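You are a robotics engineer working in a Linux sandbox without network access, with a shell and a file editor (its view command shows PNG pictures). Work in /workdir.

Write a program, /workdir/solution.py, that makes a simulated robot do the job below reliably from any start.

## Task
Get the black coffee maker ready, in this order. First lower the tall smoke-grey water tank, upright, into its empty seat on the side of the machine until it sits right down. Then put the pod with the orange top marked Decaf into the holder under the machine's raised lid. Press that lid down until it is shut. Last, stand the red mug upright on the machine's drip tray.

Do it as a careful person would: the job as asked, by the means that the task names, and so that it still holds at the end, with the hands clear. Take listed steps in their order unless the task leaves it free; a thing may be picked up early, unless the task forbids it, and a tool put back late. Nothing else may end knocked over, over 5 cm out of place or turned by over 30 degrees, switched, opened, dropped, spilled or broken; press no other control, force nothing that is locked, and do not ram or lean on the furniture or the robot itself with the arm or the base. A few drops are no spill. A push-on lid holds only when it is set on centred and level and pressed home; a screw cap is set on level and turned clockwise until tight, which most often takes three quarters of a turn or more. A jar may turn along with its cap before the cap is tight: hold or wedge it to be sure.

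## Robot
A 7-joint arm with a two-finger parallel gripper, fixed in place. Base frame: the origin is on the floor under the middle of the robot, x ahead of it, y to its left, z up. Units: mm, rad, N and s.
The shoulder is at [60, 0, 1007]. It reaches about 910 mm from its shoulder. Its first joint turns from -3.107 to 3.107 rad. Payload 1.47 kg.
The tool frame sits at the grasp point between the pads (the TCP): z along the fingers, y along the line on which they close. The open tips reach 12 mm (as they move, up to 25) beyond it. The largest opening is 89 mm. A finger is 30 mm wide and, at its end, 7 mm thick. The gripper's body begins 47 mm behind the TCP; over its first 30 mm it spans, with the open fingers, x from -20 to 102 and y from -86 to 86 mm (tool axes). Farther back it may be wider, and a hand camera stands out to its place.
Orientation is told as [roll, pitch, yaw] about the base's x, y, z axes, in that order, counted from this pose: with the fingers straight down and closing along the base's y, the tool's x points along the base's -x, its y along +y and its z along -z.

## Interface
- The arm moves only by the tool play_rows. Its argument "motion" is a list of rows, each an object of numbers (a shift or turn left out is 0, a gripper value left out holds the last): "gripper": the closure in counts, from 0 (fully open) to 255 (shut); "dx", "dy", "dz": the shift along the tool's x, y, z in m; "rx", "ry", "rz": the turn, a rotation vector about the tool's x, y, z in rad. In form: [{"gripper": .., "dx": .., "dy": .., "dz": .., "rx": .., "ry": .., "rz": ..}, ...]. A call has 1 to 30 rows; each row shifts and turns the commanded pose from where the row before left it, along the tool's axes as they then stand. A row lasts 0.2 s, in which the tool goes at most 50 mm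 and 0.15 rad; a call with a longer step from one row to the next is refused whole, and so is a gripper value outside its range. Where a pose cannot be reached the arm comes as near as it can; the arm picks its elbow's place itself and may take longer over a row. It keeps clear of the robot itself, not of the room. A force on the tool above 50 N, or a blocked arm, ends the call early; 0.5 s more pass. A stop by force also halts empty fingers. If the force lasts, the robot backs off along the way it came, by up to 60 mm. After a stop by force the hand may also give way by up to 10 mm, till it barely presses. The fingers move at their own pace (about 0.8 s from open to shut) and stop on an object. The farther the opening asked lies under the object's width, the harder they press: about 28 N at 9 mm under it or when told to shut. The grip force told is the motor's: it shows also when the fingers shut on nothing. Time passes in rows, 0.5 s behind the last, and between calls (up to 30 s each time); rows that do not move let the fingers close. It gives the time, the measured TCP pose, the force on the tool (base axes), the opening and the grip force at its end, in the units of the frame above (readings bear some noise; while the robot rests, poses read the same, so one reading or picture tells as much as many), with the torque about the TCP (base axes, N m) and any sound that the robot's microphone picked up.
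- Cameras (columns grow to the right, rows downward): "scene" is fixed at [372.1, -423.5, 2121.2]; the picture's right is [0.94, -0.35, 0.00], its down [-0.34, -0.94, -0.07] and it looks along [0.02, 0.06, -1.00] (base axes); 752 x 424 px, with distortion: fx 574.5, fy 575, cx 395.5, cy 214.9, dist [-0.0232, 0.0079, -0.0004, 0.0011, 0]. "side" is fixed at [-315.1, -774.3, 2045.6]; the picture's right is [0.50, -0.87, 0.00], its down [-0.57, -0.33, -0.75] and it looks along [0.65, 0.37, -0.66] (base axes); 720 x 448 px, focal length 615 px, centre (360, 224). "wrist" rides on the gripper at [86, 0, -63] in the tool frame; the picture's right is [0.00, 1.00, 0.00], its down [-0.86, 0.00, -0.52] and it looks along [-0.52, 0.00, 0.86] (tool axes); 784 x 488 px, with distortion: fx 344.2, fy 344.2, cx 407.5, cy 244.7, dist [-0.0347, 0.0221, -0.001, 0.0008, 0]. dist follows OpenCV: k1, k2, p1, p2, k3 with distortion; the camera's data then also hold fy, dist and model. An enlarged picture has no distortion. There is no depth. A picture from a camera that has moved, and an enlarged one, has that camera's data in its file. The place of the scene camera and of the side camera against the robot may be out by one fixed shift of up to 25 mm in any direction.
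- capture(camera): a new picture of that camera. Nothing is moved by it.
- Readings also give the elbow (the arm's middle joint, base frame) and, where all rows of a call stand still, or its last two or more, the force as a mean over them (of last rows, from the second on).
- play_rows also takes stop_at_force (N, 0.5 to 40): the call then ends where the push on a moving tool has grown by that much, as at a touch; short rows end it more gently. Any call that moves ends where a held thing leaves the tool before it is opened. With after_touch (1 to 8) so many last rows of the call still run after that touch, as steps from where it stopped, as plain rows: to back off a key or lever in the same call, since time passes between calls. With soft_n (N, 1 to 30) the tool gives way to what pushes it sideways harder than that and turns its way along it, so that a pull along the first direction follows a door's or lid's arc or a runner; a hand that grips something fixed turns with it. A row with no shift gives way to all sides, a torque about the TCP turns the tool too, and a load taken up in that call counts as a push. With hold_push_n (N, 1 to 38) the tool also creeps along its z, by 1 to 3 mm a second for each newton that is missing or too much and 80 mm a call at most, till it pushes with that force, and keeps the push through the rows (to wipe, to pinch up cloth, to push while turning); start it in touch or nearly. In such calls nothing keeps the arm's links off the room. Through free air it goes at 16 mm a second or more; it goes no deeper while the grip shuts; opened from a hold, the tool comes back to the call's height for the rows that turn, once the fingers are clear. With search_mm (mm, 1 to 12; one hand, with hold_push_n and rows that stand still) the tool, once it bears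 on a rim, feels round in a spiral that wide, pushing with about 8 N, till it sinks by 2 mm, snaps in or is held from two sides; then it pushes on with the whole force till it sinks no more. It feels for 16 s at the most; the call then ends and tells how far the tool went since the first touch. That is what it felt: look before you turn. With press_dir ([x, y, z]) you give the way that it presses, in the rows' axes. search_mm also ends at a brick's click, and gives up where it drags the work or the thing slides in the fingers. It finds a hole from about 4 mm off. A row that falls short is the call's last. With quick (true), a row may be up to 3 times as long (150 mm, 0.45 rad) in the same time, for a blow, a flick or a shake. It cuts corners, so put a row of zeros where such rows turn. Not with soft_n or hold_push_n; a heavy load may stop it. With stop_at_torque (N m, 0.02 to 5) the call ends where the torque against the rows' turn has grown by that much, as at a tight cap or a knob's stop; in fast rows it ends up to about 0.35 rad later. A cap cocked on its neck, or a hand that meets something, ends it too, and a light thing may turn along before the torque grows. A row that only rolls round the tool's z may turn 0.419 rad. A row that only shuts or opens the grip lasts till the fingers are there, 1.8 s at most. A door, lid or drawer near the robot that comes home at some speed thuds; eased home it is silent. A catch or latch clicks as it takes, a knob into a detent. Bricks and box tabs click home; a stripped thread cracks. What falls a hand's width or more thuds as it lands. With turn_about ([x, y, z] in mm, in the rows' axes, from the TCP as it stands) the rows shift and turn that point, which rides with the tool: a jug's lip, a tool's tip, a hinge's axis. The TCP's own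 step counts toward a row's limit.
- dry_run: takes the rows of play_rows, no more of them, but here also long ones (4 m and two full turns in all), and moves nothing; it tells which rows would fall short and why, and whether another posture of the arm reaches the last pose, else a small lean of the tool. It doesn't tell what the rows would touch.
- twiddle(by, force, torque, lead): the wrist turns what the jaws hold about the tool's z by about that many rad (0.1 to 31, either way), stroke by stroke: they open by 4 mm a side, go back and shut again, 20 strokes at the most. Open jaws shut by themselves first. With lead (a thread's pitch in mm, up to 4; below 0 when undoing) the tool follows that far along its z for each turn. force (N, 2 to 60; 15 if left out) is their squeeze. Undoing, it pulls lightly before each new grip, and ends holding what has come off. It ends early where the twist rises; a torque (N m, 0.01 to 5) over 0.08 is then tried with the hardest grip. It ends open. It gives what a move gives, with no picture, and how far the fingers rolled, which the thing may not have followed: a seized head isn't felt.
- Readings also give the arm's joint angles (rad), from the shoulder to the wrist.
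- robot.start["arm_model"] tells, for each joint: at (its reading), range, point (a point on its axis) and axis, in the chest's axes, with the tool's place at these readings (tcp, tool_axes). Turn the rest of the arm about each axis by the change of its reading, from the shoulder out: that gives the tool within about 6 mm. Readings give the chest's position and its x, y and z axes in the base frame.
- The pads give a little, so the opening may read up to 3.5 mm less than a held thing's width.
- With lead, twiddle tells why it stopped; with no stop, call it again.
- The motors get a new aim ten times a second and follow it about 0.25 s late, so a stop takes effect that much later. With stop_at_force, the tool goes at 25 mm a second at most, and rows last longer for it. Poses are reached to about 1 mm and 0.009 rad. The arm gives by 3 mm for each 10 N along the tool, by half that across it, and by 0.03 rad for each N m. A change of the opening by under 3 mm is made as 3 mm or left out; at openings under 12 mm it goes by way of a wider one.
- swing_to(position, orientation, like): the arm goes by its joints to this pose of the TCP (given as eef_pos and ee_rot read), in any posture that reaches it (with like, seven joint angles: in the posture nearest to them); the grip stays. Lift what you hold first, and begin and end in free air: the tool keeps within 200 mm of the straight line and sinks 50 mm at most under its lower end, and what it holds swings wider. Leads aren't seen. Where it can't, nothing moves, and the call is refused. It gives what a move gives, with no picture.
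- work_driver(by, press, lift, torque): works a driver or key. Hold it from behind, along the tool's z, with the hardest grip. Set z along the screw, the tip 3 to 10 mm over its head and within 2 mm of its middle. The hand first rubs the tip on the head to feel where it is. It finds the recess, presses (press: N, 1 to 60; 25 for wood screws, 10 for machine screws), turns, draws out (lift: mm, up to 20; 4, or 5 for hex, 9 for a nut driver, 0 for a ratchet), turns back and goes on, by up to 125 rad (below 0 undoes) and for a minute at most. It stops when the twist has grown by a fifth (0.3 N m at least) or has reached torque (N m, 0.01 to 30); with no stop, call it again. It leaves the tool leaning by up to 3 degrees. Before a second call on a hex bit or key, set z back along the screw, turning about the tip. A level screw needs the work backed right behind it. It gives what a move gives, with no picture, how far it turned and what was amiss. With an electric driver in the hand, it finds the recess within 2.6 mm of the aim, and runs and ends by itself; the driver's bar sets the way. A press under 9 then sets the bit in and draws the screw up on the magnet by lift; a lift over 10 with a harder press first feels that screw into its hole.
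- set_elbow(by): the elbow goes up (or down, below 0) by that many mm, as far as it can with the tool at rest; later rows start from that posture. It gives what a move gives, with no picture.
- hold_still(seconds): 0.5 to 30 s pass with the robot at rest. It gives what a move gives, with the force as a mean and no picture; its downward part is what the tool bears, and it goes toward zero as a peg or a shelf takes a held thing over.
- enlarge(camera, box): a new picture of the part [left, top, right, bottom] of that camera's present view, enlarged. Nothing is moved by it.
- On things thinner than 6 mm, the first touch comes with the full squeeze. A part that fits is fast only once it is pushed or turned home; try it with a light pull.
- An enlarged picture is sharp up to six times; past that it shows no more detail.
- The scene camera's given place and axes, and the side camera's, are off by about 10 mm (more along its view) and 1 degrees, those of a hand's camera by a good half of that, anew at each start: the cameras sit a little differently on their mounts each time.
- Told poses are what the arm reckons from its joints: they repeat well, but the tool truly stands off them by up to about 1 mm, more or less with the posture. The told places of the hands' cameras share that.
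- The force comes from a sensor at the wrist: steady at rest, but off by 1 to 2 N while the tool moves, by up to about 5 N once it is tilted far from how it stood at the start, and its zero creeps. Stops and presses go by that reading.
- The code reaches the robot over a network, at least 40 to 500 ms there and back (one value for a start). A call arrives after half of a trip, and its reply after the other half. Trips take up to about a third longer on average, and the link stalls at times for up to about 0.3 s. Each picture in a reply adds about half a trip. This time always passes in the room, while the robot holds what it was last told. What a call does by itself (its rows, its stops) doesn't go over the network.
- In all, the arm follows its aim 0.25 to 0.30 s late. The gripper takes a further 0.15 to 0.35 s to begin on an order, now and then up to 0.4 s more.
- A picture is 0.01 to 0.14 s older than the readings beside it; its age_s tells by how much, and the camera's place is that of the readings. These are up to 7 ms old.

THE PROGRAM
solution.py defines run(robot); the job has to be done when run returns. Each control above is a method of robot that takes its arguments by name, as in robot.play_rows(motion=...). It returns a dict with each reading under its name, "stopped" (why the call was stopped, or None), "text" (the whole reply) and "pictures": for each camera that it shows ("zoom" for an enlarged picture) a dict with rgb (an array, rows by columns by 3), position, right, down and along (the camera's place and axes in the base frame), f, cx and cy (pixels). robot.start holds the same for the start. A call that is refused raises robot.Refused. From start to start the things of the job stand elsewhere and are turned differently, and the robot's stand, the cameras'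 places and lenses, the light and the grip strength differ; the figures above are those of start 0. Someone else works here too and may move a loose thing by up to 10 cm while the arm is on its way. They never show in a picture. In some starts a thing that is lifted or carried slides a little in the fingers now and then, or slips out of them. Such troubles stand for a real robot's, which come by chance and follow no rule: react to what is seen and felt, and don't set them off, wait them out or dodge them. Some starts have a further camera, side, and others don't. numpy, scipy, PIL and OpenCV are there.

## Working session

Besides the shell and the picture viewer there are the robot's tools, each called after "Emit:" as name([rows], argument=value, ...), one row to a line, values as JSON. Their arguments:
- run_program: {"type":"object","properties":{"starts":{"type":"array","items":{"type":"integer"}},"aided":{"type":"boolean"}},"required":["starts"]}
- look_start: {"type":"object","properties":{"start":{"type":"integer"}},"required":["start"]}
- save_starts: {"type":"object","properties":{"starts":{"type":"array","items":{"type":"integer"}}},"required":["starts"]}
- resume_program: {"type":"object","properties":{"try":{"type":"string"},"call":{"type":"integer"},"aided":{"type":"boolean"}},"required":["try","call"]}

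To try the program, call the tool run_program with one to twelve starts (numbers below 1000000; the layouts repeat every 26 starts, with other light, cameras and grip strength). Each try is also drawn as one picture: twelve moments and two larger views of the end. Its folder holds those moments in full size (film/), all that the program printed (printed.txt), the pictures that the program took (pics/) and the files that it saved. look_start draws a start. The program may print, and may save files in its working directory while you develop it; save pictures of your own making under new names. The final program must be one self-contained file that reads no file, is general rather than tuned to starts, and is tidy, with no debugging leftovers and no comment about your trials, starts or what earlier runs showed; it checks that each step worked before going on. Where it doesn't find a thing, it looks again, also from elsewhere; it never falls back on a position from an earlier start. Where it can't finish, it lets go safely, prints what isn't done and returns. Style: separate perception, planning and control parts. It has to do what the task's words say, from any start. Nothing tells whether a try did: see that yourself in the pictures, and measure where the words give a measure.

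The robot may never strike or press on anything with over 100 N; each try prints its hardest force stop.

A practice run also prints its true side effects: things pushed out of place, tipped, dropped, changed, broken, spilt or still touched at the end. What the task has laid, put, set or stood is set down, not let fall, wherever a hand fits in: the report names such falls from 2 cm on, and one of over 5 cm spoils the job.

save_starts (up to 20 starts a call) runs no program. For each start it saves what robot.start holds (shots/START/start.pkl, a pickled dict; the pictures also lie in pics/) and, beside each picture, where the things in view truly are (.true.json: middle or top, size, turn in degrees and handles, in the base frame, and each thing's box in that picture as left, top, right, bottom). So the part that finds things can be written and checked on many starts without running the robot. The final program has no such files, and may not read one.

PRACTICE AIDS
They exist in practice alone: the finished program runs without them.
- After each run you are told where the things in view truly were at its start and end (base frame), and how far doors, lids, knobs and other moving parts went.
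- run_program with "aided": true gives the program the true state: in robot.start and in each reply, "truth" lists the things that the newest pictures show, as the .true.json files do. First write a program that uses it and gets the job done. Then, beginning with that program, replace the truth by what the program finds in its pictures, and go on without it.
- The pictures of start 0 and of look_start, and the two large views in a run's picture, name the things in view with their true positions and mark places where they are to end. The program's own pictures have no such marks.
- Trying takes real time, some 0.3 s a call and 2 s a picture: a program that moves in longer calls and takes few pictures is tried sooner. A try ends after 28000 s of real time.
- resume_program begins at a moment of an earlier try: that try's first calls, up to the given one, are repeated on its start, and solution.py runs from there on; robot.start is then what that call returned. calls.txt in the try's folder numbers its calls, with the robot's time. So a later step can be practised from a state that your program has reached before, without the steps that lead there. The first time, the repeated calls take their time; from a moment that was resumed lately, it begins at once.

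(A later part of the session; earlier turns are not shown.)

```bash
cd /workdir && cat src/f_job.py
```

```text
# ======================================================================================================
# The job
# ======================================================================================================

class Mishap(Exception):
    """Something went otherwise than planned; the step is to be taken up again after a new look."""


class Job:
    """Takes the steps in their order, and checks each before it goes on."""

    TRIES = 7

    def __init__(self, robot):
        self.robot = robot
        self.hand = Control(robot)
        self.world = World()
        self.sight = Sight(robot, self.hand, self.world)
        self.planner = None
        self.load = None

    def run(self):
        steps = [("the tank is not in its seat", lambda: self.bring(TANK)),
                 ("the pod is not in the holder", lambda: self.bring(POD)),
                 ("the lid is not shut", self.shut_lid),
                 ("the mug is not on the drip tray", lambda: self.bring(MUG))]
        try:
            self.survey()
            while steps:
                steps[0][1]()
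                steps.pop(0)
            print("The coffee maker is ready.")
        except (Failed, Mishap, self.robot.Refused) as reason:
            print(f"Stopped: {reason}. Not done: " + "; ".join(text for text, _ in steps) + ".")
        self.stand_clear()

    # Getting about and looking

    def rebase(self, base):
        self.hand.base = base
        self.planner = Planner(Arm(self.robot.start, base), self.world)

    def draw_back(self):
        """A straight move of the empty hand out into open space."""
        joints = self.hand.joints
        away = self.planner.open_space(joints, self.hand.width, False)
        if away is not joints:
            self.hand.line(self.hand.tool @ inverse(self.planner.arm.tool(joints)[0]) @ self.planner.arm.tool(away)[0])

    def go(self, joints, opening, path):
        """Brings the empty hand, opened this far, to the beginning of a path, in this posture or one as good."""
        hand, planner = self.hand, self.planner
        allowed = planner.strain_along(joints, path) + 1.5

        def arrives(now):
            end = planner.glide(now, path[:1], max(opening, hand.width))
            return end is not None and planner.strain_along(end, path) <= allowed

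        for _ in range(7):
            if not arrives(hand.joints):
                self.draw_back()
                hand.grip(opening)
                self.travel(planner.open_space(joints, opening, True), arrives)
                allowed += 2
            if arrives(hand.joints):
                hand.grip(opening)
                if hand.line(path[0]):
                    return
        raise Mishap("The arm found no way to where it was to go")

    def travel(self, joints, good):
        """Goes through open space to a posture: led by the tool where that ends in a good one, else in swings."""
        hand, planner = self.hand, self.planner
        way = planner.way(hand.joints, joints, hand.width)
        if way is None:
            return
        way = [hand.joints] + way
        tools = planner.trace(way)
        end = planner.glide(hand.joints, tools, hand.width)
        if end is not None and good(end):
            hand.play(tools)
            return
        for hop in [hop for a, b in zip(way, way[1:]) for hop in planner.hops(a, b)]:
            tool = planner.arm.tool(hop)[0]
            if not hand.swing(hop, tool) and planner.glide(hand.joints, [tool], hand.width) is not None:
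                hand.line(tool)
            if np.abs(hand.joints - hop).max() > 0.35:
                planner.arm.missed.append(hop)
                return

    def look_at(self, target, heading, dip, distance, shun=()):
        """A picture of the target from about this side, or None if the hand can't get there."""
        joints = self.planner.view(target, heading, dip, distance, self.hand.joints, shun)
        if joints is None:
            return None
        try:
            self.go(joints, FULL_OPENING, self.planner.arm.tool(joints))
        except Mishap:
            return None
        return self.sight.wrist()

    def survey(self):
        """Finds the machine, first from the ceiling and then closely from several sides, and the loose things."""
        self.rebase(self.sight.machine_roughly())
        self.sight.update_from_above((TANK, POD, MUG))
        self.world.doubt, self.world.unseen = 55, TANK_HEIGHT
        eyes = []
        for heading, dip, distance in [(90, 45, 470), (120, 40, 370), (55, 50, 370), (90, 25, 380), (80, 60, 400)]:
            view = self.look_at((0, -20, 1120), heading, dip, distance, eyes)
            if view is None:
                continue
            eyes.append(view.eye)
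            base = self.sight.machine_closely(view)
            if base is not None:
                self.rebase(base)
                self.world.doubt = 5
                self.world.unseen = 0 if len(self.world.poses) == 3 else TANK_HEIGHT
            if len(eyes) >= 4 and base is not None:
                break
        self.world.doubt = self.world.unseen = 0

    def search(self, thing):
        """Looks for a thing whose place isn't known: from the ceiling, then along the counter with the hand."""
        self.sight.update_from_above((thing,))
        self.world.unseen = thing.height
        for x, heading, dip in [(0, 90, 45), (250, 70, 45), (-110, 75, 45), (420, 45, 40), (120, 110, 30)]:
            if thing.name in self.world.poses:
                break
            view = self.look_at((x, -80, COUNTER_Z + thing.height / 2), heading, dip, 300 + thing.height / 2)
            if view is not None and (pose := self.sight.find(thing, view)) is not None:
                self.world.poses[thing.name] = pose
            else:
                self.sight.update_from_above((thing,))
        self.world.unseen = 0
        if thing.name not in self.world.poses:
            raise Failed(f"the {thing.name} is nowhere to be seen")

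    # Moving things

    def bring(self, thing):
        """Brings a thing to its place, by way of a handier spot if need be."""
        for _ in range(self.TRIES):
            try:
                self.sight.update_from_above([other for other in (TANK, POD, MUG) if other.name in self.world.loose])
                if thing.name not in self.world.poses:
                    self.search(thing)
                if thing.is_home(self.world.poses[thing.name]):
                    break
                plan = self.planner.transfer(thing, self.hand.joints)
                if plan is None:
                    raise Failed(f"the {thing.name} can't be taken where it is")
                self.take(plan)
                self.carry(plan)
                self.set_down(plan)
                if plan.final and thing.is_home(self.world.poses[thing.name]):
                    break
            except Mishap as mishap:
                print(f"{mishap}; taking the {thing.name} up again.")
                self.let_go()
        else:
            raise Failed(f"the {thing.name} didn't get to its place in {self.TRIES} tries")
        self.world.loose.remove(thing.name)

    def take(self, plan):
        """Closes in on the thing, with a new look at each stop, and grips it."""
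        hand, thing, grasp = self.hand, plan.thing, plan.grasp
        self.go(plan.joints, grasp.opening, plan.path())
        stops = len(grasp.way_out)
        for stop in range(1, stops + 1):
            self.check_place(plan, 25 if stop == 1 else 10)
            goal = grasp.approach(plan.route[0])[stop]
            if not (hand.line(goal, 40, stop_at_force=6) if stop == stops else hand.line(goal, 90)):
                hand.line(grasp.approach(plan.route[0])[stop - 1], 60)
                raise Mishap("The hand touched something")
            if stop >= stops - 1:
                hand.settle(goal)
        self.check_place(plan, 10)
        self.empty_force = hand.rest()
        hand.grip(0)
        self.load = plan
        if not grasp.fits(hand.width):
            raise Mishap(f"The fingers shut to {hand.width:.0f} mm")

    def check_place(self, plan, leeway):
        """Looks at the thing again, and fits the plan to where it is if that is near enough."""
        thing, view = plan.thing, self.sight.wrist()
        pose = self.sight.measure(thing, plan.route[0], view)
        if pose is None:
            pose = self.sight.find(thing, view)
        if pose is None:
            del self.world.poses[thing.name]
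            raise Mishap(f"The {thing.name} is not where it was")
        self.world.poses[thing.name] = pose
        distance, degrees = gap(plan.route[0], pose)
        if distance > leeway or degrees > leeway / 1.5:
            raise Mishap(f"The {thing.name} is {distance:.0f} mm and {degrees:.0f} degrees off")
        plan.route[:2] = pose, raised(pose, plan.route[1][2, 3])

    def check_hold(self, plan):
        """Makes sure that the thing is still held, and measures how it sits in the fingers."""
        if not plan.grasp.fits(self.hand.width):
            raise Mishap(f"The {plan.thing.name} slipped out")
        pose = self.sight.in_hand(plan.thing, self.hand.tool @ inverse(plan.grasp.tool))
        if pose is not None:
            plan.grasp = replace(plan.grasp, tool=inverse(pose) @ self.hand.tool)

    def carry(self, plan):
        hand = self.hand
        plan.grasp = replace(plan.grasp, tool=inverse(plan.route[0]) @ hand.tool)
        for before, pose in zip(plan.route, plan.route[1:-1]):
            if sum(gap(before, pose)) < 1:
                continue
            if not hand.line(pose @ plan.grasp.tool, 90):
                raise Mishap(f"The move was cut short ({hand.stopped})")
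            self.check_hold(plan)
            hand.settle(pose @ plan.grasp.tool, 2.0)
        hand.settle(plan.route[-2] @ plan.grasp.tool)

    def set_down(self, plan):
        """Lowers the thing until it is borne at the right height, lets go, draws back and looks."""
        hand, thing, goal = self.hand, plan.thing, plan.route[-1]
        for x, y in [(0, 0), (0, 0), (3, 4), (-3, 4), (3, -4), (-3, -4)]:
            aside = shift(x, y)
            hand.line(aside @ plan.route[-2] @ plan.grasp.tool, 40)
            hand.line(shift(z=-8) @ aside @ goal @ plan.grasp.tool, 20, stop_at_force=3 + 2 * bool(x))
            self.check_hold(plan)
            if (hand.tool @ inverse(plan.grasp.tool))[2, 3] - goal[2, 3] < 5:
                break
        else:
            raise Mishap(f"The {thing.name} doesn't go down")
        grasp = plan.grasp
        pose = hand.tool @ inverse(grasp.tool)
        hand.grip(grasp.opening)
        self.load = None
        for tool in grasp.approach(pose)[-2::-1]:
            hand.line(tool, 70)
        pose = self.sight.measure(thing, pose, self.sight.wrist(), anywhere=True)
        if pose is None:
            del self.world.poses[thing.name]
            raise Mishap(f"The {thing.name} is not where it was let go")
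        self.world.poses[thing.name] = pose

    def let_go(self):
        """Sets down what is still held, wherever that is, and draws the hand back."""
        hand, plan = self.hand, self.load
        if plan is None:
            return
        pose = hand.tool @ inverse(plan.grasp.tool)
        if plan.grasp.fits(hand.width):
            hand.line(raised(pose, COUNTER_Z - 5) @ plan.grasp.tool, 25, stop_at_force=4)
            pose = hand.tool @ inverse(plan.grasp.tool)
        hand.grip(plan.grasp.opening)
        self.load = None
        for tool in plan.grasp.approach(pose)[-2::-1]:
            hand.line(tool, 60, stop_at_force=12)
        self.world.poses.pop(plan.thing.name, None)

    # The lid

    def shut_lid(self):
        """Leads the lid down with the shut fingers and presses it until its catch takes."""
        hand = self.hand
        for reach in (98, 118, 98):
            joints, down, out = self.planner.lid_stroke(reach, hand.joints)
            if joints is None:
                continue
            self.go(joints, 0, interpolate(down + out))
            hand.line(down[1], 80)
            hand.play(interpolate(down[1:], 6), stop_at_force=20)
            idle, clicked = hand.force[2], hand.clicked
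            while not clicked and hand.force[2] < 42 and hand.tool[2, 3] > down[-1][2, 3] - 14:
                hand.line(shift(z=-3) @ hand.tool, 15)
                clicked = hand.clicked
            self.sight.note('press', f'{hand.force[2]-idle:.1f} {clicked} {hand.tool[2,3]-down[-1][2,3]:.1f}')
            for tool in out:
                hand.line(tool, 70)
            self.world.lid = self.sight.lid_angle(self.sight.wrist())
            if clicked and self.world.lid < 5:
                self.world.lid = 0.0
                return
        raise Failed("the lid's catch didn't take")

    def stand_clear(self):
        try:
            if self.planner is not None:
                self.let_go()
                self.draw_back()
        except self.robot.Refused:
            print("The hand could not be drawn back.")


def run(robot):
    Job(robot).run()
```

```bash
cd /workdir && sed -n 1,330p src/d_plan.py
```

```text
# ======================================================================================================
# Planning
# ======================================================================================================

class Arm:
    """The arm's kinematics in the machine's frame. All methods take many postures at once."""

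    LIMIT_MARGIN = 0.12
    STRAIGHTEST_ELBOW = 0.55

    def __init__(self, start, base):
        model = start["arm_model"]
        chest = shift(*start["chest position"])
        chest[:3, :3] = np.transpose(start["chest axes"])
        chest = base @ chest
        self.zero = np.array(model["at"])
        self.limits = np.array(model["range"]) + (self.LIMIT_MARGIN, -self.LIMIT_MARGIN)
        self.limits[3, 0] = self.STRAIGHTEST_ELBOW
        self.points = apply(chest, model["point"])
        self.axes = unit(np.array(model["axis"]) @ chest[:3, :3].T)
        tool = shift(*model["tcp"])
        tool[:3, :3] = Rotation.from_matrix(np.transpose(model["tool_axes"])).as_matrix()
        self.tool_at_zero = chest @ tool
        self.shoulder = self.points[0]
        self.facing = yaw_of(base)
        self.stand = [part.moved(base) for part in ROBOT_STAND]
        self.missed = []
        self.crosses = np.array([np.cross(np.eye(3), axis) for axis in self.axes])

    def chain(self, joints):
        """The tool's pose, and a point on each joint's axis with that axis."""
        count = len(joints)
        change = (joints - self.zero)[:, :, None, None]
        turns = np.eye(3) + np.sin(change) * self.crosses + (1 - np.cos(change)) * (self.crosses @ self.crosses)
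        rotation, offset = np.tile(np.eye(3), (count, 1, 1)), np.zeros((count, 3))
        points, axes = np.empty((count, 7, 3)), np.empty((count, 7, 3))
        for i in range(7):
            points[:, i], axes[:, i] = rotation @ self.points[i] + offset, rotation @ self.axes[i]
            rotation = rotation @ turns[:, i]
            offset = points[:, i] - rotation @ self.points[i]
        tool = np.tile(np.eye(4), (count, 1, 1))
        tool[:, :3, :3], tool[:, :3, 3] = rotation, offset
        return tool @ self.tool_at_zero, points, axes

    def tool(self, joints):
        return self.chain(np.atleast_2d(joints))[0]

    def step(self, joints, goals):
        """The least change of the joints that heads for the goals, and how far off these are (mm)."""
        tool, points, axes = self.chain(joints)
        lever = 300.0
        error = np.c_[(goals[:, :3, 3] - tool[:, :3, 3]) / lever,
                      Rotation.from_matrix(goals[:, :3, :3] @ tool[:, :3, :3].transpose(0, 2, 1)).as_rotvec()]
        columns = np.concatenate([np.cross(axes, tool[:, None, :3, 3] - points) / lever, axes], 2)
        normal = columns.transpose(0, 2, 1) @ columns + 3e-4 * np.eye(6)
        change = (columns @ np.linalg.solve(normal, error[:, :, None]))[:, :, 0]
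        change /= np.maximum(1, np.abs(change).max(1, keepdims=True) / 0.4)
        return change, np.linalg.norm(error, axis=1) * lever

    def solve(self, seeds, goals, rounds=40):
        """Postures for the goals, grown from the seeds, and whether each reaches its goal."""
        joints = np.array(seeds, float)
        for _ in range(rounds):
            change, error = self.step(joints, goals)
            joints = np.clip(joints + change, *self.limits.T)
        return joints, error < 1.0

    def follow(self, joints, paths):
        """The postures that the arm passes when it is led along paths, and whether it keeps to each."""
        postures, kept = [], np.ones(len(joints), bool)
        for goals in paths.transpose(1, 0, 2, 3):
            before = joints
            for _ in range(3):
                change, error = self.step(joints, goals)
                joints = joints + change
            kept &= (error < 1.5) & (np.abs(joints - before).max(1) < 0.4)
            postures.append(joints)
        postures = np.stack(postures, 1)
        return postures, kept & (self.slack(postures).min(1) > -0.03)

    def slack(self, joints):
        return np.minimum(joints - self.limits[:, 0], self.limits[:, 1] - joints).min(-1)

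    def sure(self, joints):
        """Tells for each posture whether a swing can be trusted to end in it: elbow high, wrist bent,
        and unlike those that swings have missed."""
        points = self.chain(joints)[1] - self.shoulder
        elbow, wrist = points[:, 3], points[:, 5]
        upright = np.abs(unit(np.cross(wrist, elbow))[:, 2]) < 0.5
        high = (elbow[:, 2] > 185) | upright & (elbow[:, 2] > wrist[:, 2]) & (np.hypot(*wrist[:, :2].T) > 400)
        fresh = np.all([np.abs(joints - missed).max(1) > 0.3 for missed in self.missed], axis=0)
        return high & fresh & (np.abs(joints[:, 5]) > 0.45) & (self.slack(joints) > 0.05)

    def reaches(self, tool):
        """A quick test that rules out poses whose wrist would be too far from the shoulder."""
        x, y, z = apply(inverse(tool), self.shoulder)
        return np.hypot(np.hypot(x, y) - 76, z + 247) < 642

    def seeds(self, goal, count, rng):
        """Postures with a raised elbow to begin the search from."""
        bearing = np.radians(wrap(heading_of(apply(goal, (0, 0, -250)) - self.shoulder) - self.facing))
        seeds = rng.normal((0, 0.2, 0, 1.6, 0, 0.8, 0), (0, 0.5, 0.7, 0.3, 1.5, 0.5, 1.3), (count, 7))
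        seeds[:, 0] = bearing - 0.8 * seeds[:, 2]
        return np.clip(seeds, *self.limits.T)

    def balls(self, joints):
        """The tool's pose, and the arm as balls: upper arm, elbow and forearm, wrist."""
        tool, points, axes = self.chain(joints)
        shoulder, elbow, wrist = points[:, 0], points[:, 3], points[:, 5]
        tip, along = tool[:, :3, 3], tool[:, :3, 2]
        upper = [(shoulder + (elbow - shoulder) * share, 68) for share in (0.45, 0.75)]
        fore = [(elbow + axes[:, 3] * side, 60) for side in (-45, 45)]
        fore += [(wrist - axes[:, 4] * back, radius) for back, radius in [(270, 58), (210, 52), (155, 50)]]
        fore += [(wrist - axes[:, 4] * back + axes[:, 5] * side, 38) for back in (100, 50, 0) for side in (-28, 28)]
        flange = [((wrist + tip - along * 247) / 2, 42)]
        flange += [(tip - along * back, radius) for back, radius in [(170, 41), (200, 42), (230, 42), (257, 48)]]
        return tool, [np.stack([np.c_[at, np.full(len(at), radius)] for at, radius in part], 1)
                      for part in (upper, fore, flange)]

    def clearance(self, joints, solids):
        """The room between the arm, without its hand, and the solids or the robot itself."""
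        tool, (upper, fore, flange) = self.balls(joints)
        outer = np.concatenate([fore, flange], 1)
        hand = placed(tool, np.array([(0, 0, -5, 45), (0, 45, -70, 42), (0, -45, -70, 42), (0, 0, -115, 58),
                                      (94, 0, -84, 24)], float))
        room = np.minimum(room_round(outer, solids + self.stand), room_round(upper, solids + self.stand[1:]))
        room = np.minimum(room, room_round(hand, self.stand))
        for a, b in [(hand, np.concatenate([upper, fore[:, :9]], 1)), (flange, upper)]:
            between = np.linalg.norm(a[:, :, None, :3] - b[:, None, :, :3], axis=3) - a[:, :, None, 3] - b[:, None, :, 3]
            room = np.minimum(room, between.min((1, 2)))
        return room


def placed(poses, local):
    """Balls given in a moving frame, at each of its poses."""
    centres = local[:, :3] @ poses[:, :3, :3].transpose(0, 2, 1) + poses[:, None, :3, 3]
    return np.concatenate([centres, np.broadcast_to(local[:, 3:], centres.shape[:2] + (1,))], 2)


def room_round(clouds, solids, most=80.0):
    """For each cloud of balls, the least distance to any of the solids."""
    room = np.full(len(clouds), most)
    middles = clouds[:, :, :3].mean(1)
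    sizes = (np.linalg.norm(clouds[:, :, :3] - middles[:, None], axis=2) + clouds[:, :, 3]).max(1)
    for solid in solids:
        near = solid.distance(middles) - sizes < room
        if near.any():
            room[near] = np.minimum(room[near], (solid.distance(clouds[near, :, :3]) - clouds[near, :, 3]).min(1))
    return room


def without(solids, *names):
    return [solid for solid in solids if solid.name not in names]


@dataclass
class World:
    """What is known of the workplace: the loose things' poses and the lid's angle. All may be off by the
    doubt, and anywhere on the counter there may be something not yet seen, up to that height."""
    poses: dict = field(default_factory=dict)
    lid: float = LID_RAISED
    doubt: float = 0.0
    unseen: float = 0.0
    loose: list = field(default_factory=lambda: [TANK.name, POD.name, MUG.name])

    def things(self, but=None):
        return [part for thing in (TANK, POD, MUG) if thing is not but and thing.name in self.poses
                for part in thing.at(self.poses[thing.name])]

    def solids(self, but=None):
        loose = self.things(but)
        if self.unseen:
            loose.append(box("unseen", COUNTER_X, (COUNTER_Y[0], 60), (COUNTER_Z, COUNTER_Z + self.unseen)))
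        solids = KITCHEN + MACHINE + lid_solids(self.lid) + loose
        return [solid.grown(self.doubt) for solid in solids] if self.doubt else solids


@dataclass(frozen=True)
class Grasp:
    """A way to take a thing: the tool's pose and its way out in the thing's frame, and the openings."""
    kind: str
    tool: np.ndarray
    way_out: list
    opening: float
    width: float
    cost: float = 0.0

    def fits(self, width):
        """Tells whether the fingers, shut this far, hold what they should."""
        return max(self.width - 6, 1.2) < width < self.width + 5

    def approach(self, pose):
        """Waypoints from free air to the grip, for the thing at this pose."""
        return [pose @ shift(*offset) @ self.tool for offset in self.way_out[::-1]] + [pose @ self.tool]


@dataclass
class Transfer:
    """A thing is taken, led through the poses of a route and let go at the last one."""
    thing: Thing
    grasp: Grasp
    route: list
    cost: float = 0.0
    final: bool = True
    joints: np.ndarray = None

    def path(self):
        return np.concatenate([interpolate(self.grasp.approach(self.route[0])),
                               interpolate(self.route) @ self.grasp.tool,
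                               interpolate(self.grasp.approach(self.route[-1])[::-1])])


def shortfall(room, wanted):
    """The cost of having less room than wanted."""
    return np.maximum(0, 1 - room / wanted) ** 2 * 10


def backwards(heading, *steps):
    """Offsets against a heading, each given as how far back and how far up."""
    return [apply(turn("z", heading), (-back, 0, up)) for back, up in steps]


def raised(pose, z):
    return shift(z=z - pose[2, 3]) @ pose


def gripping(point, heading, dip, width, overlap, roll=0.0):
    """The tool's pose with the shut fingertips reaching past a point by the overlap."""
    return shift(*point) @ aim(heading, dip, roll) @ shift(z=overlap - tip_reach(width))


def finger_drop(dip, overlap):
    """How far the lowest corner of such fingers lies under that point."""
    return overlap * np.sin(np.radians(dip)) + PAD_HALF_WIDTH * np.cos(np.radians(dip))


def tank_grasps(final):
    """Pinches of a long wall over the tank's middle. In the seat only the outer wall has room for a finger."""
    point = (-TANK_HALF[0] + TANK_WALL / 2, 0, TANK_HEIGHT - 12)
    for heading, dip in [(90, 40)] if final else itertools.product((90, -90), (40, 55, 70, 85)):
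        yield Grasp("wall", gripping(point, heading, dip, TANK_WALL, 12),
                    backwards(heading, (0, 40), (30, 75), (90, 100)), 36, TANK_WALL, abs(dip - 55) / 30)


def pod_grasps(final):
    """Grips across the pod's top; for the holder, with flat fingers that stay above it."""
    width = POD_GRIP
    for heading, dip in itertools.product(range(0, 360, 15), (12, 15, 18) if final else (18, 30, 45, 65, 85)):
        height = 28 + finger_drop(dip, 11) if final else POD_HEIGHT - 2
        way_out = [(10, 12), (70, 45), (130, 65)] if dip < 40 else [(5, 30), (25, 75), (50, 130)]
        yield Grasp("top", gripping((0, 0, height), heading, dip, width, 11), backwards(heading, *way_out),
                    68, width, abs(dip - (15 if final else 45)) / 20)


def mug_grasps(final):
    """Grips round the body or of the handle; askew on its bar, or round the brim, only to shift the mug."""
    width = 2 * MUG_RADIUS
    for heading, dip, height in itertools.product(range(-60, 61, 15), (8, 14), (55, 68)):
        yield Grasp("body", gripping((0, 0, height), heading, dip, width, 9),
                    backwards(heading, (58, 8), (95, 25), (140, 55)), FULL_OPENING, width, (heading / 60) ** 2)
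    for dip in (10, 20, 30):
        yield Grasp("handle", gripping((HANDLE_REACH - 12, 0, 62), 180, dip, 2 * HANDLE_RADIUS, 12),
                    backwards(180, (35, 10), (75, 35), (120, 60)), 50, 2 * HANDLE_RADIUS, 0.5)
    if final:
        return
    for heading, dip in itertools.product((140, 150, 165, 195, 210, 220), (14, 25)):
        yield Grasp("bar", gripping((HANDLE_REACH - HANDLE_RADIUS, 0, 47), heading, dip, 2 * HANDLE_RADIUS, 10),
                    backwards(heading, (30, 10), (60, 45), (80, 80)), 40, 2 * HANDLE_RADIUS, 5 + abs(heading - 180) / 15)
    for heading, dip in itertools.product(range(0, 360, 15), (12, 25, 45, 65)):
        over_handle = dip < 40 or abs(wrap(heading - 90, 180)) < 40
        height = (HANDLE_Z[1] + 3 if over_handle else 68) + finger_drop(dip, 12)
        way_out = [(25, 25), (70, 50), (130, 70)] if dip < 40 else [(10, 40), (40, 70), (80, 110)]
        yield Grasp("brim", gripping((0, 0, height), heading, dip, width, 12), backwards(heading, *way_out),
                    FULL_OPENING, width, 1 + 1.5 * over_handle + abs(dip - 45) / 30)


def lid_push(angle, heading, dip, reach, above=0.0):
    """The tool's pose with shut fingers on the lid, their lower edge this far out from the hinge."""
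    tip = tip_reach(0)
    heights = np.arange(0, 70, 0.5)
    poses = np.tile(aim(heading, dip) @ shift(PAD_HALF_WIDTH, 0, -tip), (len(heights), 1, 1))
    poses[:, :3, 3] += apply(lid_pose(angle), grid((-10,), (-reach,), heights))
    fingers = grid((-PAD_HALF_WIDTH, -8, 0, PAD_HALF_WIDTH), (-7, 0, 7), np.linspace(tip - 45, tip, 16))
    first_clear = np.argmax(room_round(placed(poses, balls(fingers, 0)), lid_solids(angle)) > 0)
    return shift(*lid_pose(angle)[:3, 2] * above) @ poses[first_clear]


class Planner:
    """Chooses grasps, routes and postures that keep the hand, its load and the arm clear."""

    LEAST_ROOM = 3.0
    SEEDS = 14

    def __init__(self, arm, world):
        self.arm, self.world = arm, world
        self.rng = np.random.default_rng(0)

    # Postures

    def postures_for(self, paths, solids, now):
        """For each path the cost of following it and the best posture to begin it in, or None."""
        longest = max(len(path) for path in paths)
        padded = np.array([np.r_[path, np.repeat(path[-1:], longest - len(path), 0)] for path in paths])
        owner = np.repeat(np.arange(len(paths)), self.SEEDS)
        seeds = np.concatenate([np.r_[[now], self.arm.seeds(path[0], self.SEEDS - 1, self.rng)] for path in paths])
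        begin, reached = self.arm.solve(seeds, padded[owner, 0])
        reached[reached] = self.arm.clearance(begin[reached], solids) > 8
        best = [(np.inf, None)] * len(paths)
        if reached.any():
            owner = owner[reached]
            postures, kept = self.arm.follow(begin[reached], padded[owner])
            for index, joints in zip(owner[kept], postures[kept]):
                cost = self.strain(joints[:len(paths[index])], solids) + 0.3 * np.linalg.norm(joints[0] - now)
                cost += 1.5 * (not self.arm.sure(joints[:1])[0])
                if cost < best[index][0]:
                    best[index] = (cost, joints[0])
        return best

    def strain(self, postures, solids):
        """The cost of passing through these postures: for want of room, near joint limits, for fast joints."""
        room = self.arm.clearance(postures, solids).min()
        if room < 8:
            return np.inf
        steps = np.abs(np.diff(postures, axis=0, prepend=postures[:1]))
        return (shortfall(room, 45) + 0.3 * shortfall(self.arm.slack(postures).min(), 0.35)
                + 6 * steps.max() + 0.1 * steps.sum())

    def strain_along(self, joints, path):
        postures, kept = self.arm.follow(joints[None], path[None])
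        return self.strain(postures[0], self.world.solids()) if kept[0] else np.inf
```

```bash
cd /workdir && sed -n 330,640p src/d_plan.py; cat src/e_control.py
```

```text
        return self.strain(postures[0], self.world.solids()) if kept[0] else np.inf

    def glide(self, now, tools, opening):
        """The posture in which the arm ends when its empty hand is led through poses, or None if that isn't clear."""
        postures, kept = self.arm.follow(now[None], interpolate([self.arm.tool(now)[0], *tools])[None])
        rooms = self.room(postures[0], opening)
        wanted = min(25, rooms[0] - 5, max(rooms[-1] - 5, self.LEAST_ROOM))
        return postures[0, -1] if kept[0] and rooms.min() > wanted else None

    def trace(self, postures):
        """The tool's poses while the joints turn evenly from each posture to the next."""
        parts = [np.linspace(a, b, int(np.abs(b - a).max() / 0.02) + 2) for a, b in zip(postures, postures[1:])]
        tools = self.arm.tool(np.concatenate(parts))
        kept = [tools[0]]
        for tool, after in zip(tools, tools[1:]):
            distance, degrees = gap(kept[-1], after)
            if distance > 28 or degrees > 6:
                kept.append(tool)
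        return kept[1:] + [tools[-1]]

    def room(self, joints, opening):
        """The room for the arm and the empty hand in each posture."""
        solids = self.world.solids()
        hand = room_round(placed(self.arm.tool(joints), hand_balls(opening)), solids)
        return np.minimum(hand, self.arm.clearance(joints, solids))

    def way(self, now, goal, opening):
        """Postures through which the empty arm can swing in straight lines, or None."""
        ends = np.array([now, goal])
        at_ends = self.room(ends, opening)

        def clear(a, b):
            joints = np.linspace(a, b, int(np.abs(b - a).max() / 0.04) + 2)
            from_ends = np.abs(joints[:, None] - ends).max(2)
            wanted = np.minimum(35, (np.minimum(at_ends - 2, 10) + 100 * from_ends).min(1))
            return (self.room(joints, opening) > wanted).all()

        def shortened(postures):
            if len(postures) == 1:
                return []
            farthest = next(i for i in range(len(postures) - 1, 0, -1) if i == 1 or clear(postures[0], postures[i]))
            return [postures[farthest]] + shortened(postures[farthest:])

        if clear(now, goal):
            return [goal]
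        ahead, behind = [[now]], [[goal]]
        for spread in (0.05, 0.15, 0.3, 0.3, 0.5, 0.5, 0.7, 0.7, 0.9, 0.9, 1.2, 1.2):
            for via in self.vias(now, goal, spread, opening):
                joined = []
                for tree in (ahead, behind):
                    nearest = min(tree, key=lambda branch: np.linalg.norm(branch[-1] - via))
                    for branch in [tree[0]] + [nearest] * (nearest is not tree[0]):
                        if clear(branch[-1], via):
                            joined.append(branch + [via])
                            tree.append(joined[-1])
                            break
                if len(joined) == 2:
                    return shortened(joined[0] + joined[1][-2::-1])
        return None

    def vias(self, now, goal, spread, opening, count=200):
        """Postures scattered between two others, with the hand drawn back from the counter and up."""
        shares = np.clip(self.rng.uniform(-0.2, 1.2, (count, 1)), 0, 1)
        seeds = now + shares * (goal - now) + self.rng.normal(0, spread, (count, 7))
        tools = self.arm.tool(seeds)
        tools[:, :3, 3] += self.rng.uniform((-80, -250, -40), (80, 0, 250), (count, 3))
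        vias = self.arm.solve(seeds, tools, rounds=8)[0]
        vias = vias[self.arm.sure(vias) & (self.arm.tool(vias)[:, 2, 3] < 1650)]
        vias = vias[self.room(vias, opening) > 55]
        return sorted(vias, key=lambda via: np.linalg.norm(via - now) + np.linalg.norm(via - goal))[:30]

    def hops(self, a, b):
        """Splits a swing into parts in which the tool neither strays far from a straight line nor sinks."""
        joints = np.linspace(a, b, 13)
        tips = self.arm.tool(joints)[:, :3, 3]
        strays = np.linalg.norm(tips - np.linspace(tips[0], tips[-1], len(tips)), axis=1).max()
        sinks = min(tips[0, 2], tips[-1, 2]) - tips[:, 2].min()
        if strays < 110 and sinks < 25 and np.abs(b - a).max() < 0.9:
            return [b]
        middle = joints[3 + np.argmax(self.arm.sure(joints[3:10]) * 10 - np.abs(np.arange(7) - 3))]
        return self.hops(a, middle) + self.hops(middle, b)

    def open_space(self, joints, opening, to_swing_to):
        """The nearest posture with room for a swing from which a straight move leads to this one."""
        def good(posture, room):
            return room > 50 and (not to_swing_to or self.arm.sure(posture[None])[0])

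        room = self.room(joints[None], opening)[0]
        if good(joints, room):
            return joints
        tool = self.arm.tool(joints)[0]
        heading = heading_of(tool[:, 2])
        moves = grid((0, 60, 130, 200), (20, 80, 150, 220), (0, 15, 30))
        best = (room if not to_swing_to else -np.inf, joints)
        for back, up, dip in sorted(moves, key=lambda move: np.linalg.norm(move * (1, 1, 4))):
            pitch = turn("z", heading) @ turn("y", dip) @ turn("z", -heading)
            away = shift(*tool[:3, 3] + backwards(heading, (back, up))[0]) @ pitch @ shift(*-tool[:3, 3]) @ tool
            postures, kept = self.arm.follow(joints[None], interpolate([tool, away])[None])
            rooms = self.room(postures[0], opening)
            if kept[0] and rooms.min() > min(room, 30) - 4:
                if good(postures[0, -1], rooms[-1]):
                    return postures[0, -1]
                best = max(best, (rooms[-1], postures[0, -1]), key=lambda entry: entry[0])
        return best[1]

    # Views

    def view(self, target, heading, dip, distance, now, shun=()):
        """A posture from which the hand's camera sees the target from about this side, or None."""
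        solids = self.world.solids()
        blinds = [solid.grown(-self.world.doubt) for solid in without(solids, "unseen")]
        blinds = [solid for solid in blinds if solid.distance(np.array(target, float)) > 15]
        rated = []
        for sideways, steeper, farther in grid(range(-60, 61, 15), range(-30, 21, 10), (0.85, 1, 1.2, 1.4)):
            eye = shift(*target) @ aim(heading + sideways, dip + steeper) @ shift(z=-distance * farther)
            tool = eye @ turn("y", -6) @ inverse(CAMERA_MOUNT)
            if self.arm.reaches(tool) and all(np.linalg.norm(eye[:3, 3] - place) > 100 for place in shun):
                rated.append((abs(sideways) / 10 + abs(steeper) / 8 + abs(farther - 1) * 8, eye[:3, 3], tool))
        clear = ((cost, tool) for cost, eye, tool in sorted(rated, key=lambda entry: entry[0])
                 if room_round(placed(tool[None], hand_balls(FULL_OPENING)), solids)[0] > 40
                 and not any(solid.hides(eye, [target])[0] for solid in blinds))
        while some := list(itertools.islice(clear, 16)):
            found = self.postures_for([tool[None] for _, tool in some], solids, now)
            found = [(cost + extra, joints) for (cost, _), (extra, joints) in zip(some, found)
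                     if joints is not None and self.room(joints[None], FULL_OPENING)[0] > 20]
            if found:
                return min(found, key=lambda entry: entry[0])[1]
        return None

    # The lid

    def lid_stroke(self, reach, now):
        """The posture to begin in, the tool's poses from there down to the lid's catch, and the way out."""
        angles = np.linspace(min(self.world.lid + 8, LID_WIDEST), 3, int(self.world.lid / 5) + 2)
        strokes = []
        for heading, dip in itertools.product((30, 45, 60, 75, 90, 105), (25, 35, 45)):
            arc = [lid_push(angle, heading, dip, reach) for angle in angles]
            come, go = backwards(heading, (100, 45), (0, 25)), backwards(heading, (10, 25), (90, 60))
            down, out = [shift(*offset) @ arc[0] for offset in come] + arc, [shift(*offset) @ arc[-1] for offset in go]
            strokes.append((abs(heading - 80) / 30 + abs(dip - 40) / 15, down, out))
        found = self.postures_for([interpolate(down + out) for _, down, out in strokes],
                                  without(self.world.solids(), "lid"), now)
        (_, down, out), (_, joints) = min(zip(strokes, found), key=lambda pair: pair[0][0] + pair[1][0])
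        return joints, down, out

    # Transfers

    def transfer(self, thing, now):
        """A transfer to the thing's place or, failing that, to a spot on the counter where it is easier to take."""
        options = {"tank": self.tank_options, "pod": self.pod_options, "mug": self.mug_options}[thing.name]
        direct = self.best(options(), now)
        if direct and direct.cost < 16:
            return direct
        aside = self.best(self.aside_options(thing), now)
        if not (direct or aside) and thing is not MUG and MUG.name in self.world.poses:
            return self.best(self.aside_options(MUG), now)
        return aside if aside and not (direct and direct.cost < aside.cost + 8) else direct

    def hand_room(self, thing, grasp, pose):
        """The room for the open hand on its way to the thing at this pose."""
        path = interpolate(grasp.approach(pose), step=15)
        return room_round(placed(path, hand_balls(grasp.opening)), self.world.solids(but=thing)).min()

    def carry_room(self, transfer):
        """The room for the closed hand and for its load between lifting off and setting down."""
        solids = self.world.solids(but=transfer.thing)
        poses = interpolate(transfer.route[1:-1])
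        hand = room_round(placed(poses @ transfer.grasp.tool, hand_balls(transfer.grasp.width)), solids)
        load = room_round(placed(poses, balls(transfer.thing.skin, 0)), without(solids, "counter"))
        return min(hand.min(), load.min() + 3)

    def usable(self, thing, grasps, pose):
        """The grasps for which there is room at this pose, each with its cost."""
        rated = [(grasp, self.hand_room(thing, grasp, pose)) for grasp in grasps
                 if self.arm.reaches(pose @ grasp.tool)]
        rated = [(grasp, grasp.cost + shortfall(room, 15)) for grasp, room in rated if room > self.LEAST_ROOM]
        if not rated:
            return []
        paths = [(pose @ grasp.tool)[None] for grasp, _ in rated]
        postures = self.postures_for(paths, self.world.solids(but=thing), self.arm.limits.mean(1))
        return [(grasp, cost + 0.3 * extra) for (grasp, cost), (extra, joints) in zip(rated, postures)
                if joints is not None]

    def best(self, options, now, batch=24, batches=4):
        """The cheapest of these transfers that can be done, or None."""
        tried = Counter()

        def for_variety(option):
            tried[id(option.grasp)] += 1
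            return option.cost + 0.04 * tried[id(option.grasp)]

        def roomy():
            ends = set()
            for option in sorted(sorted(options, key=lambda option: option.cost), key=for_variety):
                end = id(option.grasp), option.route[-1].tobytes(), round(option.route[1][2, 3])
                if end in ends or not self.arm.reaches(option.route[-1] @ option.grasp.tool):
                    continue
                room = self.hand_room(option.thing, option.grasp, option.route[-1])
                if room > self.LEAST_ROOM and (room := min(room, self.carry_room(option))) > self.LEAST_ROOM:
                    if room > 12:
                        ends.add(end)
                    yield replace(option, cost=option.cost + shortfall(room, 15))

        candidates = roomy()
        for _ in range(batches):
            some = list(itertools.islice(candidates, batch))
            if not some:
                break
            postures = self.postures_for([option.path() for option in some], self.world.solids(but=some[0].thing), now)
            done = [replace(option, cost=option.cost + cost, joints=joints)
                    for option, (cost, joints) in zip(some, postures) if joints is not None]
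            if done:
                return min(done, key=lambda option: option.cost)
        return None

    @staticmethod
    def ways_over_counter(start, end, lifts):
        """Routes from a thing's pose to an upright one, straight or round by the front, each with its cost."""
        for lift in lifts:
            z = max(COUNTER_Z + lift, start[2, 3] + 7)
            first, last = raised(start, z), raised(end, z)
            yield [start, first, last], lift / 40
            for y in (-125, -150):
                out, back = shift(y=y - first[1, 3]) @ first, shift(y=y - last[1, 3]) @ last
                turned = shift(*(back - out)[:3, 3]) @ out
                yield [start, first, out, back, last], lift / 40 + 0.6 + (-125 - y) / 40
                yield [start, first, turned, back, last], lift / 40 + 0.8 + (-125 - y) / 40

    def tank_options(self):
        """Low over the counter into line with the seat, then up over the seat's lip and in from the front."""
        lane, over = SEAT[0, 3] - 4, SEAT_LIP_Z + 18
        for flip in (0, 180):
            start = self.world.poses["tank"] @ turn("z", flip)
            for grasp, cost in self.usable(TANK, tank_grasps(True), start):
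                lined_up = stand(lane, np.clip(start[1, 3], -100, SEAT[1, 3]), COUNTER_Z)
                for route, extra in self.ways_over_counter(start, lined_up, (17, 55, 110)):
                    z = max(over, route[-1][2, 3])
                    route += [stand(lane, y, z) for y in (-28, SEAT[1, 3]) if y > lined_up[1, 3]]
                    route += [raised(SEAT, over), SEAT]
                    yield Transfer(TANK, grasp, route, cost + extra + abs(yaw_of(start)) / 90)

    def pod_options(self):
        """To the front of the machine, up before the holder, and in under the lid."""
        start = self.world.poses["pod"]
        over = HOLDER_TOP_Z + 9
        for grasp, cost in self.usable(POD, pod_grasps(True), start):
            for heading in (60, 75, 90):
                yaw = heading - heading_of(grasp.tool[:, 2])
                front = stand(*backwards(heading, (115, over))[0], yaw)
                for route, extra in self.ways_over_counter(start, front, (25, 115)):
                    route += [front, stand(0, -4, over, yaw), stand(0, 0, HOLDER_FLOOR_Z, yaw)]
                    extra += abs(wrap(yaw - yaw_of(start))) / 90 + (90 - heading) / 30
                    yield Transfer(POD, grasp, route, cost + extra)

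    def mug_options(self):
        """Low to the front of the tray, up over its edge, and in under the head."""
        start = self.world.poses["mug"]
        over = TRAY_Z + 7
        for grasp, cost in self.usable(MUG, mug_grasps(True), start):
            for heading, y in itertools.product((45, 60, 75, 90, 105), (-4, -11)):
                yaw = heading - heading_of(grasp.tool[:, 2])
                goal = stand(0, y, TRAY_Z, yaw)
                if room_round(placed(goal[None], balls(MUG.skin, 0)), without(MACHINE, "tray"))[0] < 8:
                    continue
                for route, extra in self.ways_over_counter(start, stand(0, -135, 0, yaw), (10, 27)):
                    route += [stand(0, -125, over, yaw), raised(goal, over), goal]
                    yield Transfer(MUG, grasp, route, cost + extra + abs(wrap(yaw - yaw_of(start))) / 90 - y / 10)

    def aside_options(self, thing):
        """To a free spot at the counter's front: turned so that it is handy to take, or at least nearer."""
        grasps, spots, lifts = {
            "tank": (tank_grasps, grid((-116,), (-85,), (0, 180)), (17, 55, 110)),
            "pod": (pod_grasps, grid((-100, 20, 90, 160, 230), (-140,), range(0, 360, 30)), (12, 115)),
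            "mug": (mug_grasps, grid((0, 90, 170, 240), (-135,), range(0, 360, 15)), (6,)),
        }[thing.name]
        others = without(self.world.solids(but=thing), "counter")
        pose = self.world.poses[thing.name]
        goals = []
        for x, y, yaw in spots:
            goal = stand(x, y, COUNTER_Z, yaw)
            room = room_round(placed(goal[None], balls(thing.skin, 0)), others)[0]
            was, then = (np.linalg.norm(place[:3, 3] - self.arm.shoulder) for place in (pose, goal))
            askew = abs(wrap(yaw - np.clip(heading_of(goal[:3, 3] - self.arm.shoulder) + 15, 50, 90)))
            handy = thing is not MUG or askew < 45 or askew > 160
            if room > (5 if thing is TANK else 25) and (handy or then < was - 70):
                goals.append((goal, 3 * (not handy) + shortfall(room, 60) / 5 + max(0, then - 650) / 60))
        for flip in (0, 180) if thing is TANK else (0,):
            start = pose @ turn("z", flip)
            usable = self.usable(thing, grasps(False), start)
            for (grasp, cost), (goal, extra) in itertools.product(usable, goals):
                across = abs(wrap(heading_of((goal @ grasp.tool)[:, 2]) - 65))
                distance, degrees = gap(start, goal)
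                if across < 75 and (distance > 20 or degrees > 20) and self.arm.reaches(goal @ grasp.tool):
                    extra += cost + across / 60 + degrees / 90 + distance / 300
                    for route, detour in self.ways_over_counter(start, goal, lifts):
                        yield Transfer(thing, grasp, route + [goal], extra + detour, final=False)


# ======================================================================================================
# Control
# ======================================================================================================

FINGERS_DOWN = np.diag([-1.0, 1.0, -1.0])


class Control:
    """Moves the hand in the machine's frame and keeps the newest readings."""

    ROW_KEYS = ("dx", "dy", "dz", "rx", "ry", "rz")

    def __init__(self, robot):
        self.robot = robot
        self.base = np.eye(4)
        self.reading = robot.start

    @property
    def tool(self):
        pose = shift(*self.reading["eef_pos"])
        pose[:3, :3] = Rotation.from_euler("xyz", self.reading["ee_rot"]).as_matrix() @ FINGERS_DOWN
        return self.base @ pose

    @property
    def joints(self):
        return np.array(self.reading["joint angles"])

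    @property
    def force(self):
        return self.base[:3, :3] @ self.reading["force"]

    @property
    def width(self):
        return self.reading["gripper_width"]

    @property
    def stopped(self):
        return self.reading["stopped"]

    @property
    def clicked(self):
        return "click" in str(self.reading.get("heard", ""))

    def rows(self, poses):
        rows = []
        for a, b in zip(poses, poses[1:]):
            step = inverse(a) @ b
            values = np.r_[step[:3, 3] / 1000, Rotation.from_matrix(step[:3, :3]).as_rotvec()]
            rows.append(dict(zip(self.ROW_KEYS, values.tolist())))
        return rows

    def play(self, poses, **options):
        """Leads the tool through poses, one a row. False if the robot stopped on the way."""
        rows = self.rows([self.tool, *poses])
        for first in range(0, len(rows), 30):
            self.reading = self.robot.play_rows(motion=rows[first:first + 30], **options)
            if self.stopped:
                return False
        return True

    def line(self, goal, speed=120.0, **options):
        """A straight move that starts and ends gently."""
        distance, degrees = gap(self.tool, goal)
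        count = int(np.ceil(1.3 * max(distance / (0.2 * speed), degrees / min(6.0, 0.05 * speed), 0.5)))
        pace = np.minimum(np.minimum(np.arange(1, count + 1), np.arange(count, 0, -1)), 1 + count / 6)
        fine = interpolate([self.tool, goal], max(distance, 0.01) / 400, max(degrees, 0.01) / 400)
        return self.play(fine[np.round(np.cumsum(pace) / pace.sum() * (len(fine) - 1)).astype(int)], **options)

    def settle(self, goal, leeway=0.6):
        """Takes out what is left between the tool and its goal."""
        for _ in range(2):
            distance, degrees = gap(self.tool, goal)
            if distance < leeway and degrees < leeway / 3:
                break
            self.line(goal, 60)

    def grip(self, opening):
        counts = float(np.clip(255 * (1 - opening / FULL_OPENING), 0, 255))
        self.reading = self.robot.play_rows(motion=[{"gripper": round(counts)}])
        return self.width

    def rest(self):
        """The force on the resting tool."""
        self.reading = self.robot.hold_still(seconds=0.5)
        return self.force

    def swing(self, joints, tool):
        """Goes by the joints to a posture in which the tool has this pose. False if that is refused."""
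        pose = inverse(self.base) @ tool
        try:
            self.reading = self.robot.swing_to(
                position=pose[:3, 3].tolist(), like=joints.tolist(),
                orientation=Rotation.from_matrix(pose[:3, :3] @ FINGERS_DOWN).as_euler("xyz").tolist())
        except self.robot.Refused:
            return False
        return True
```

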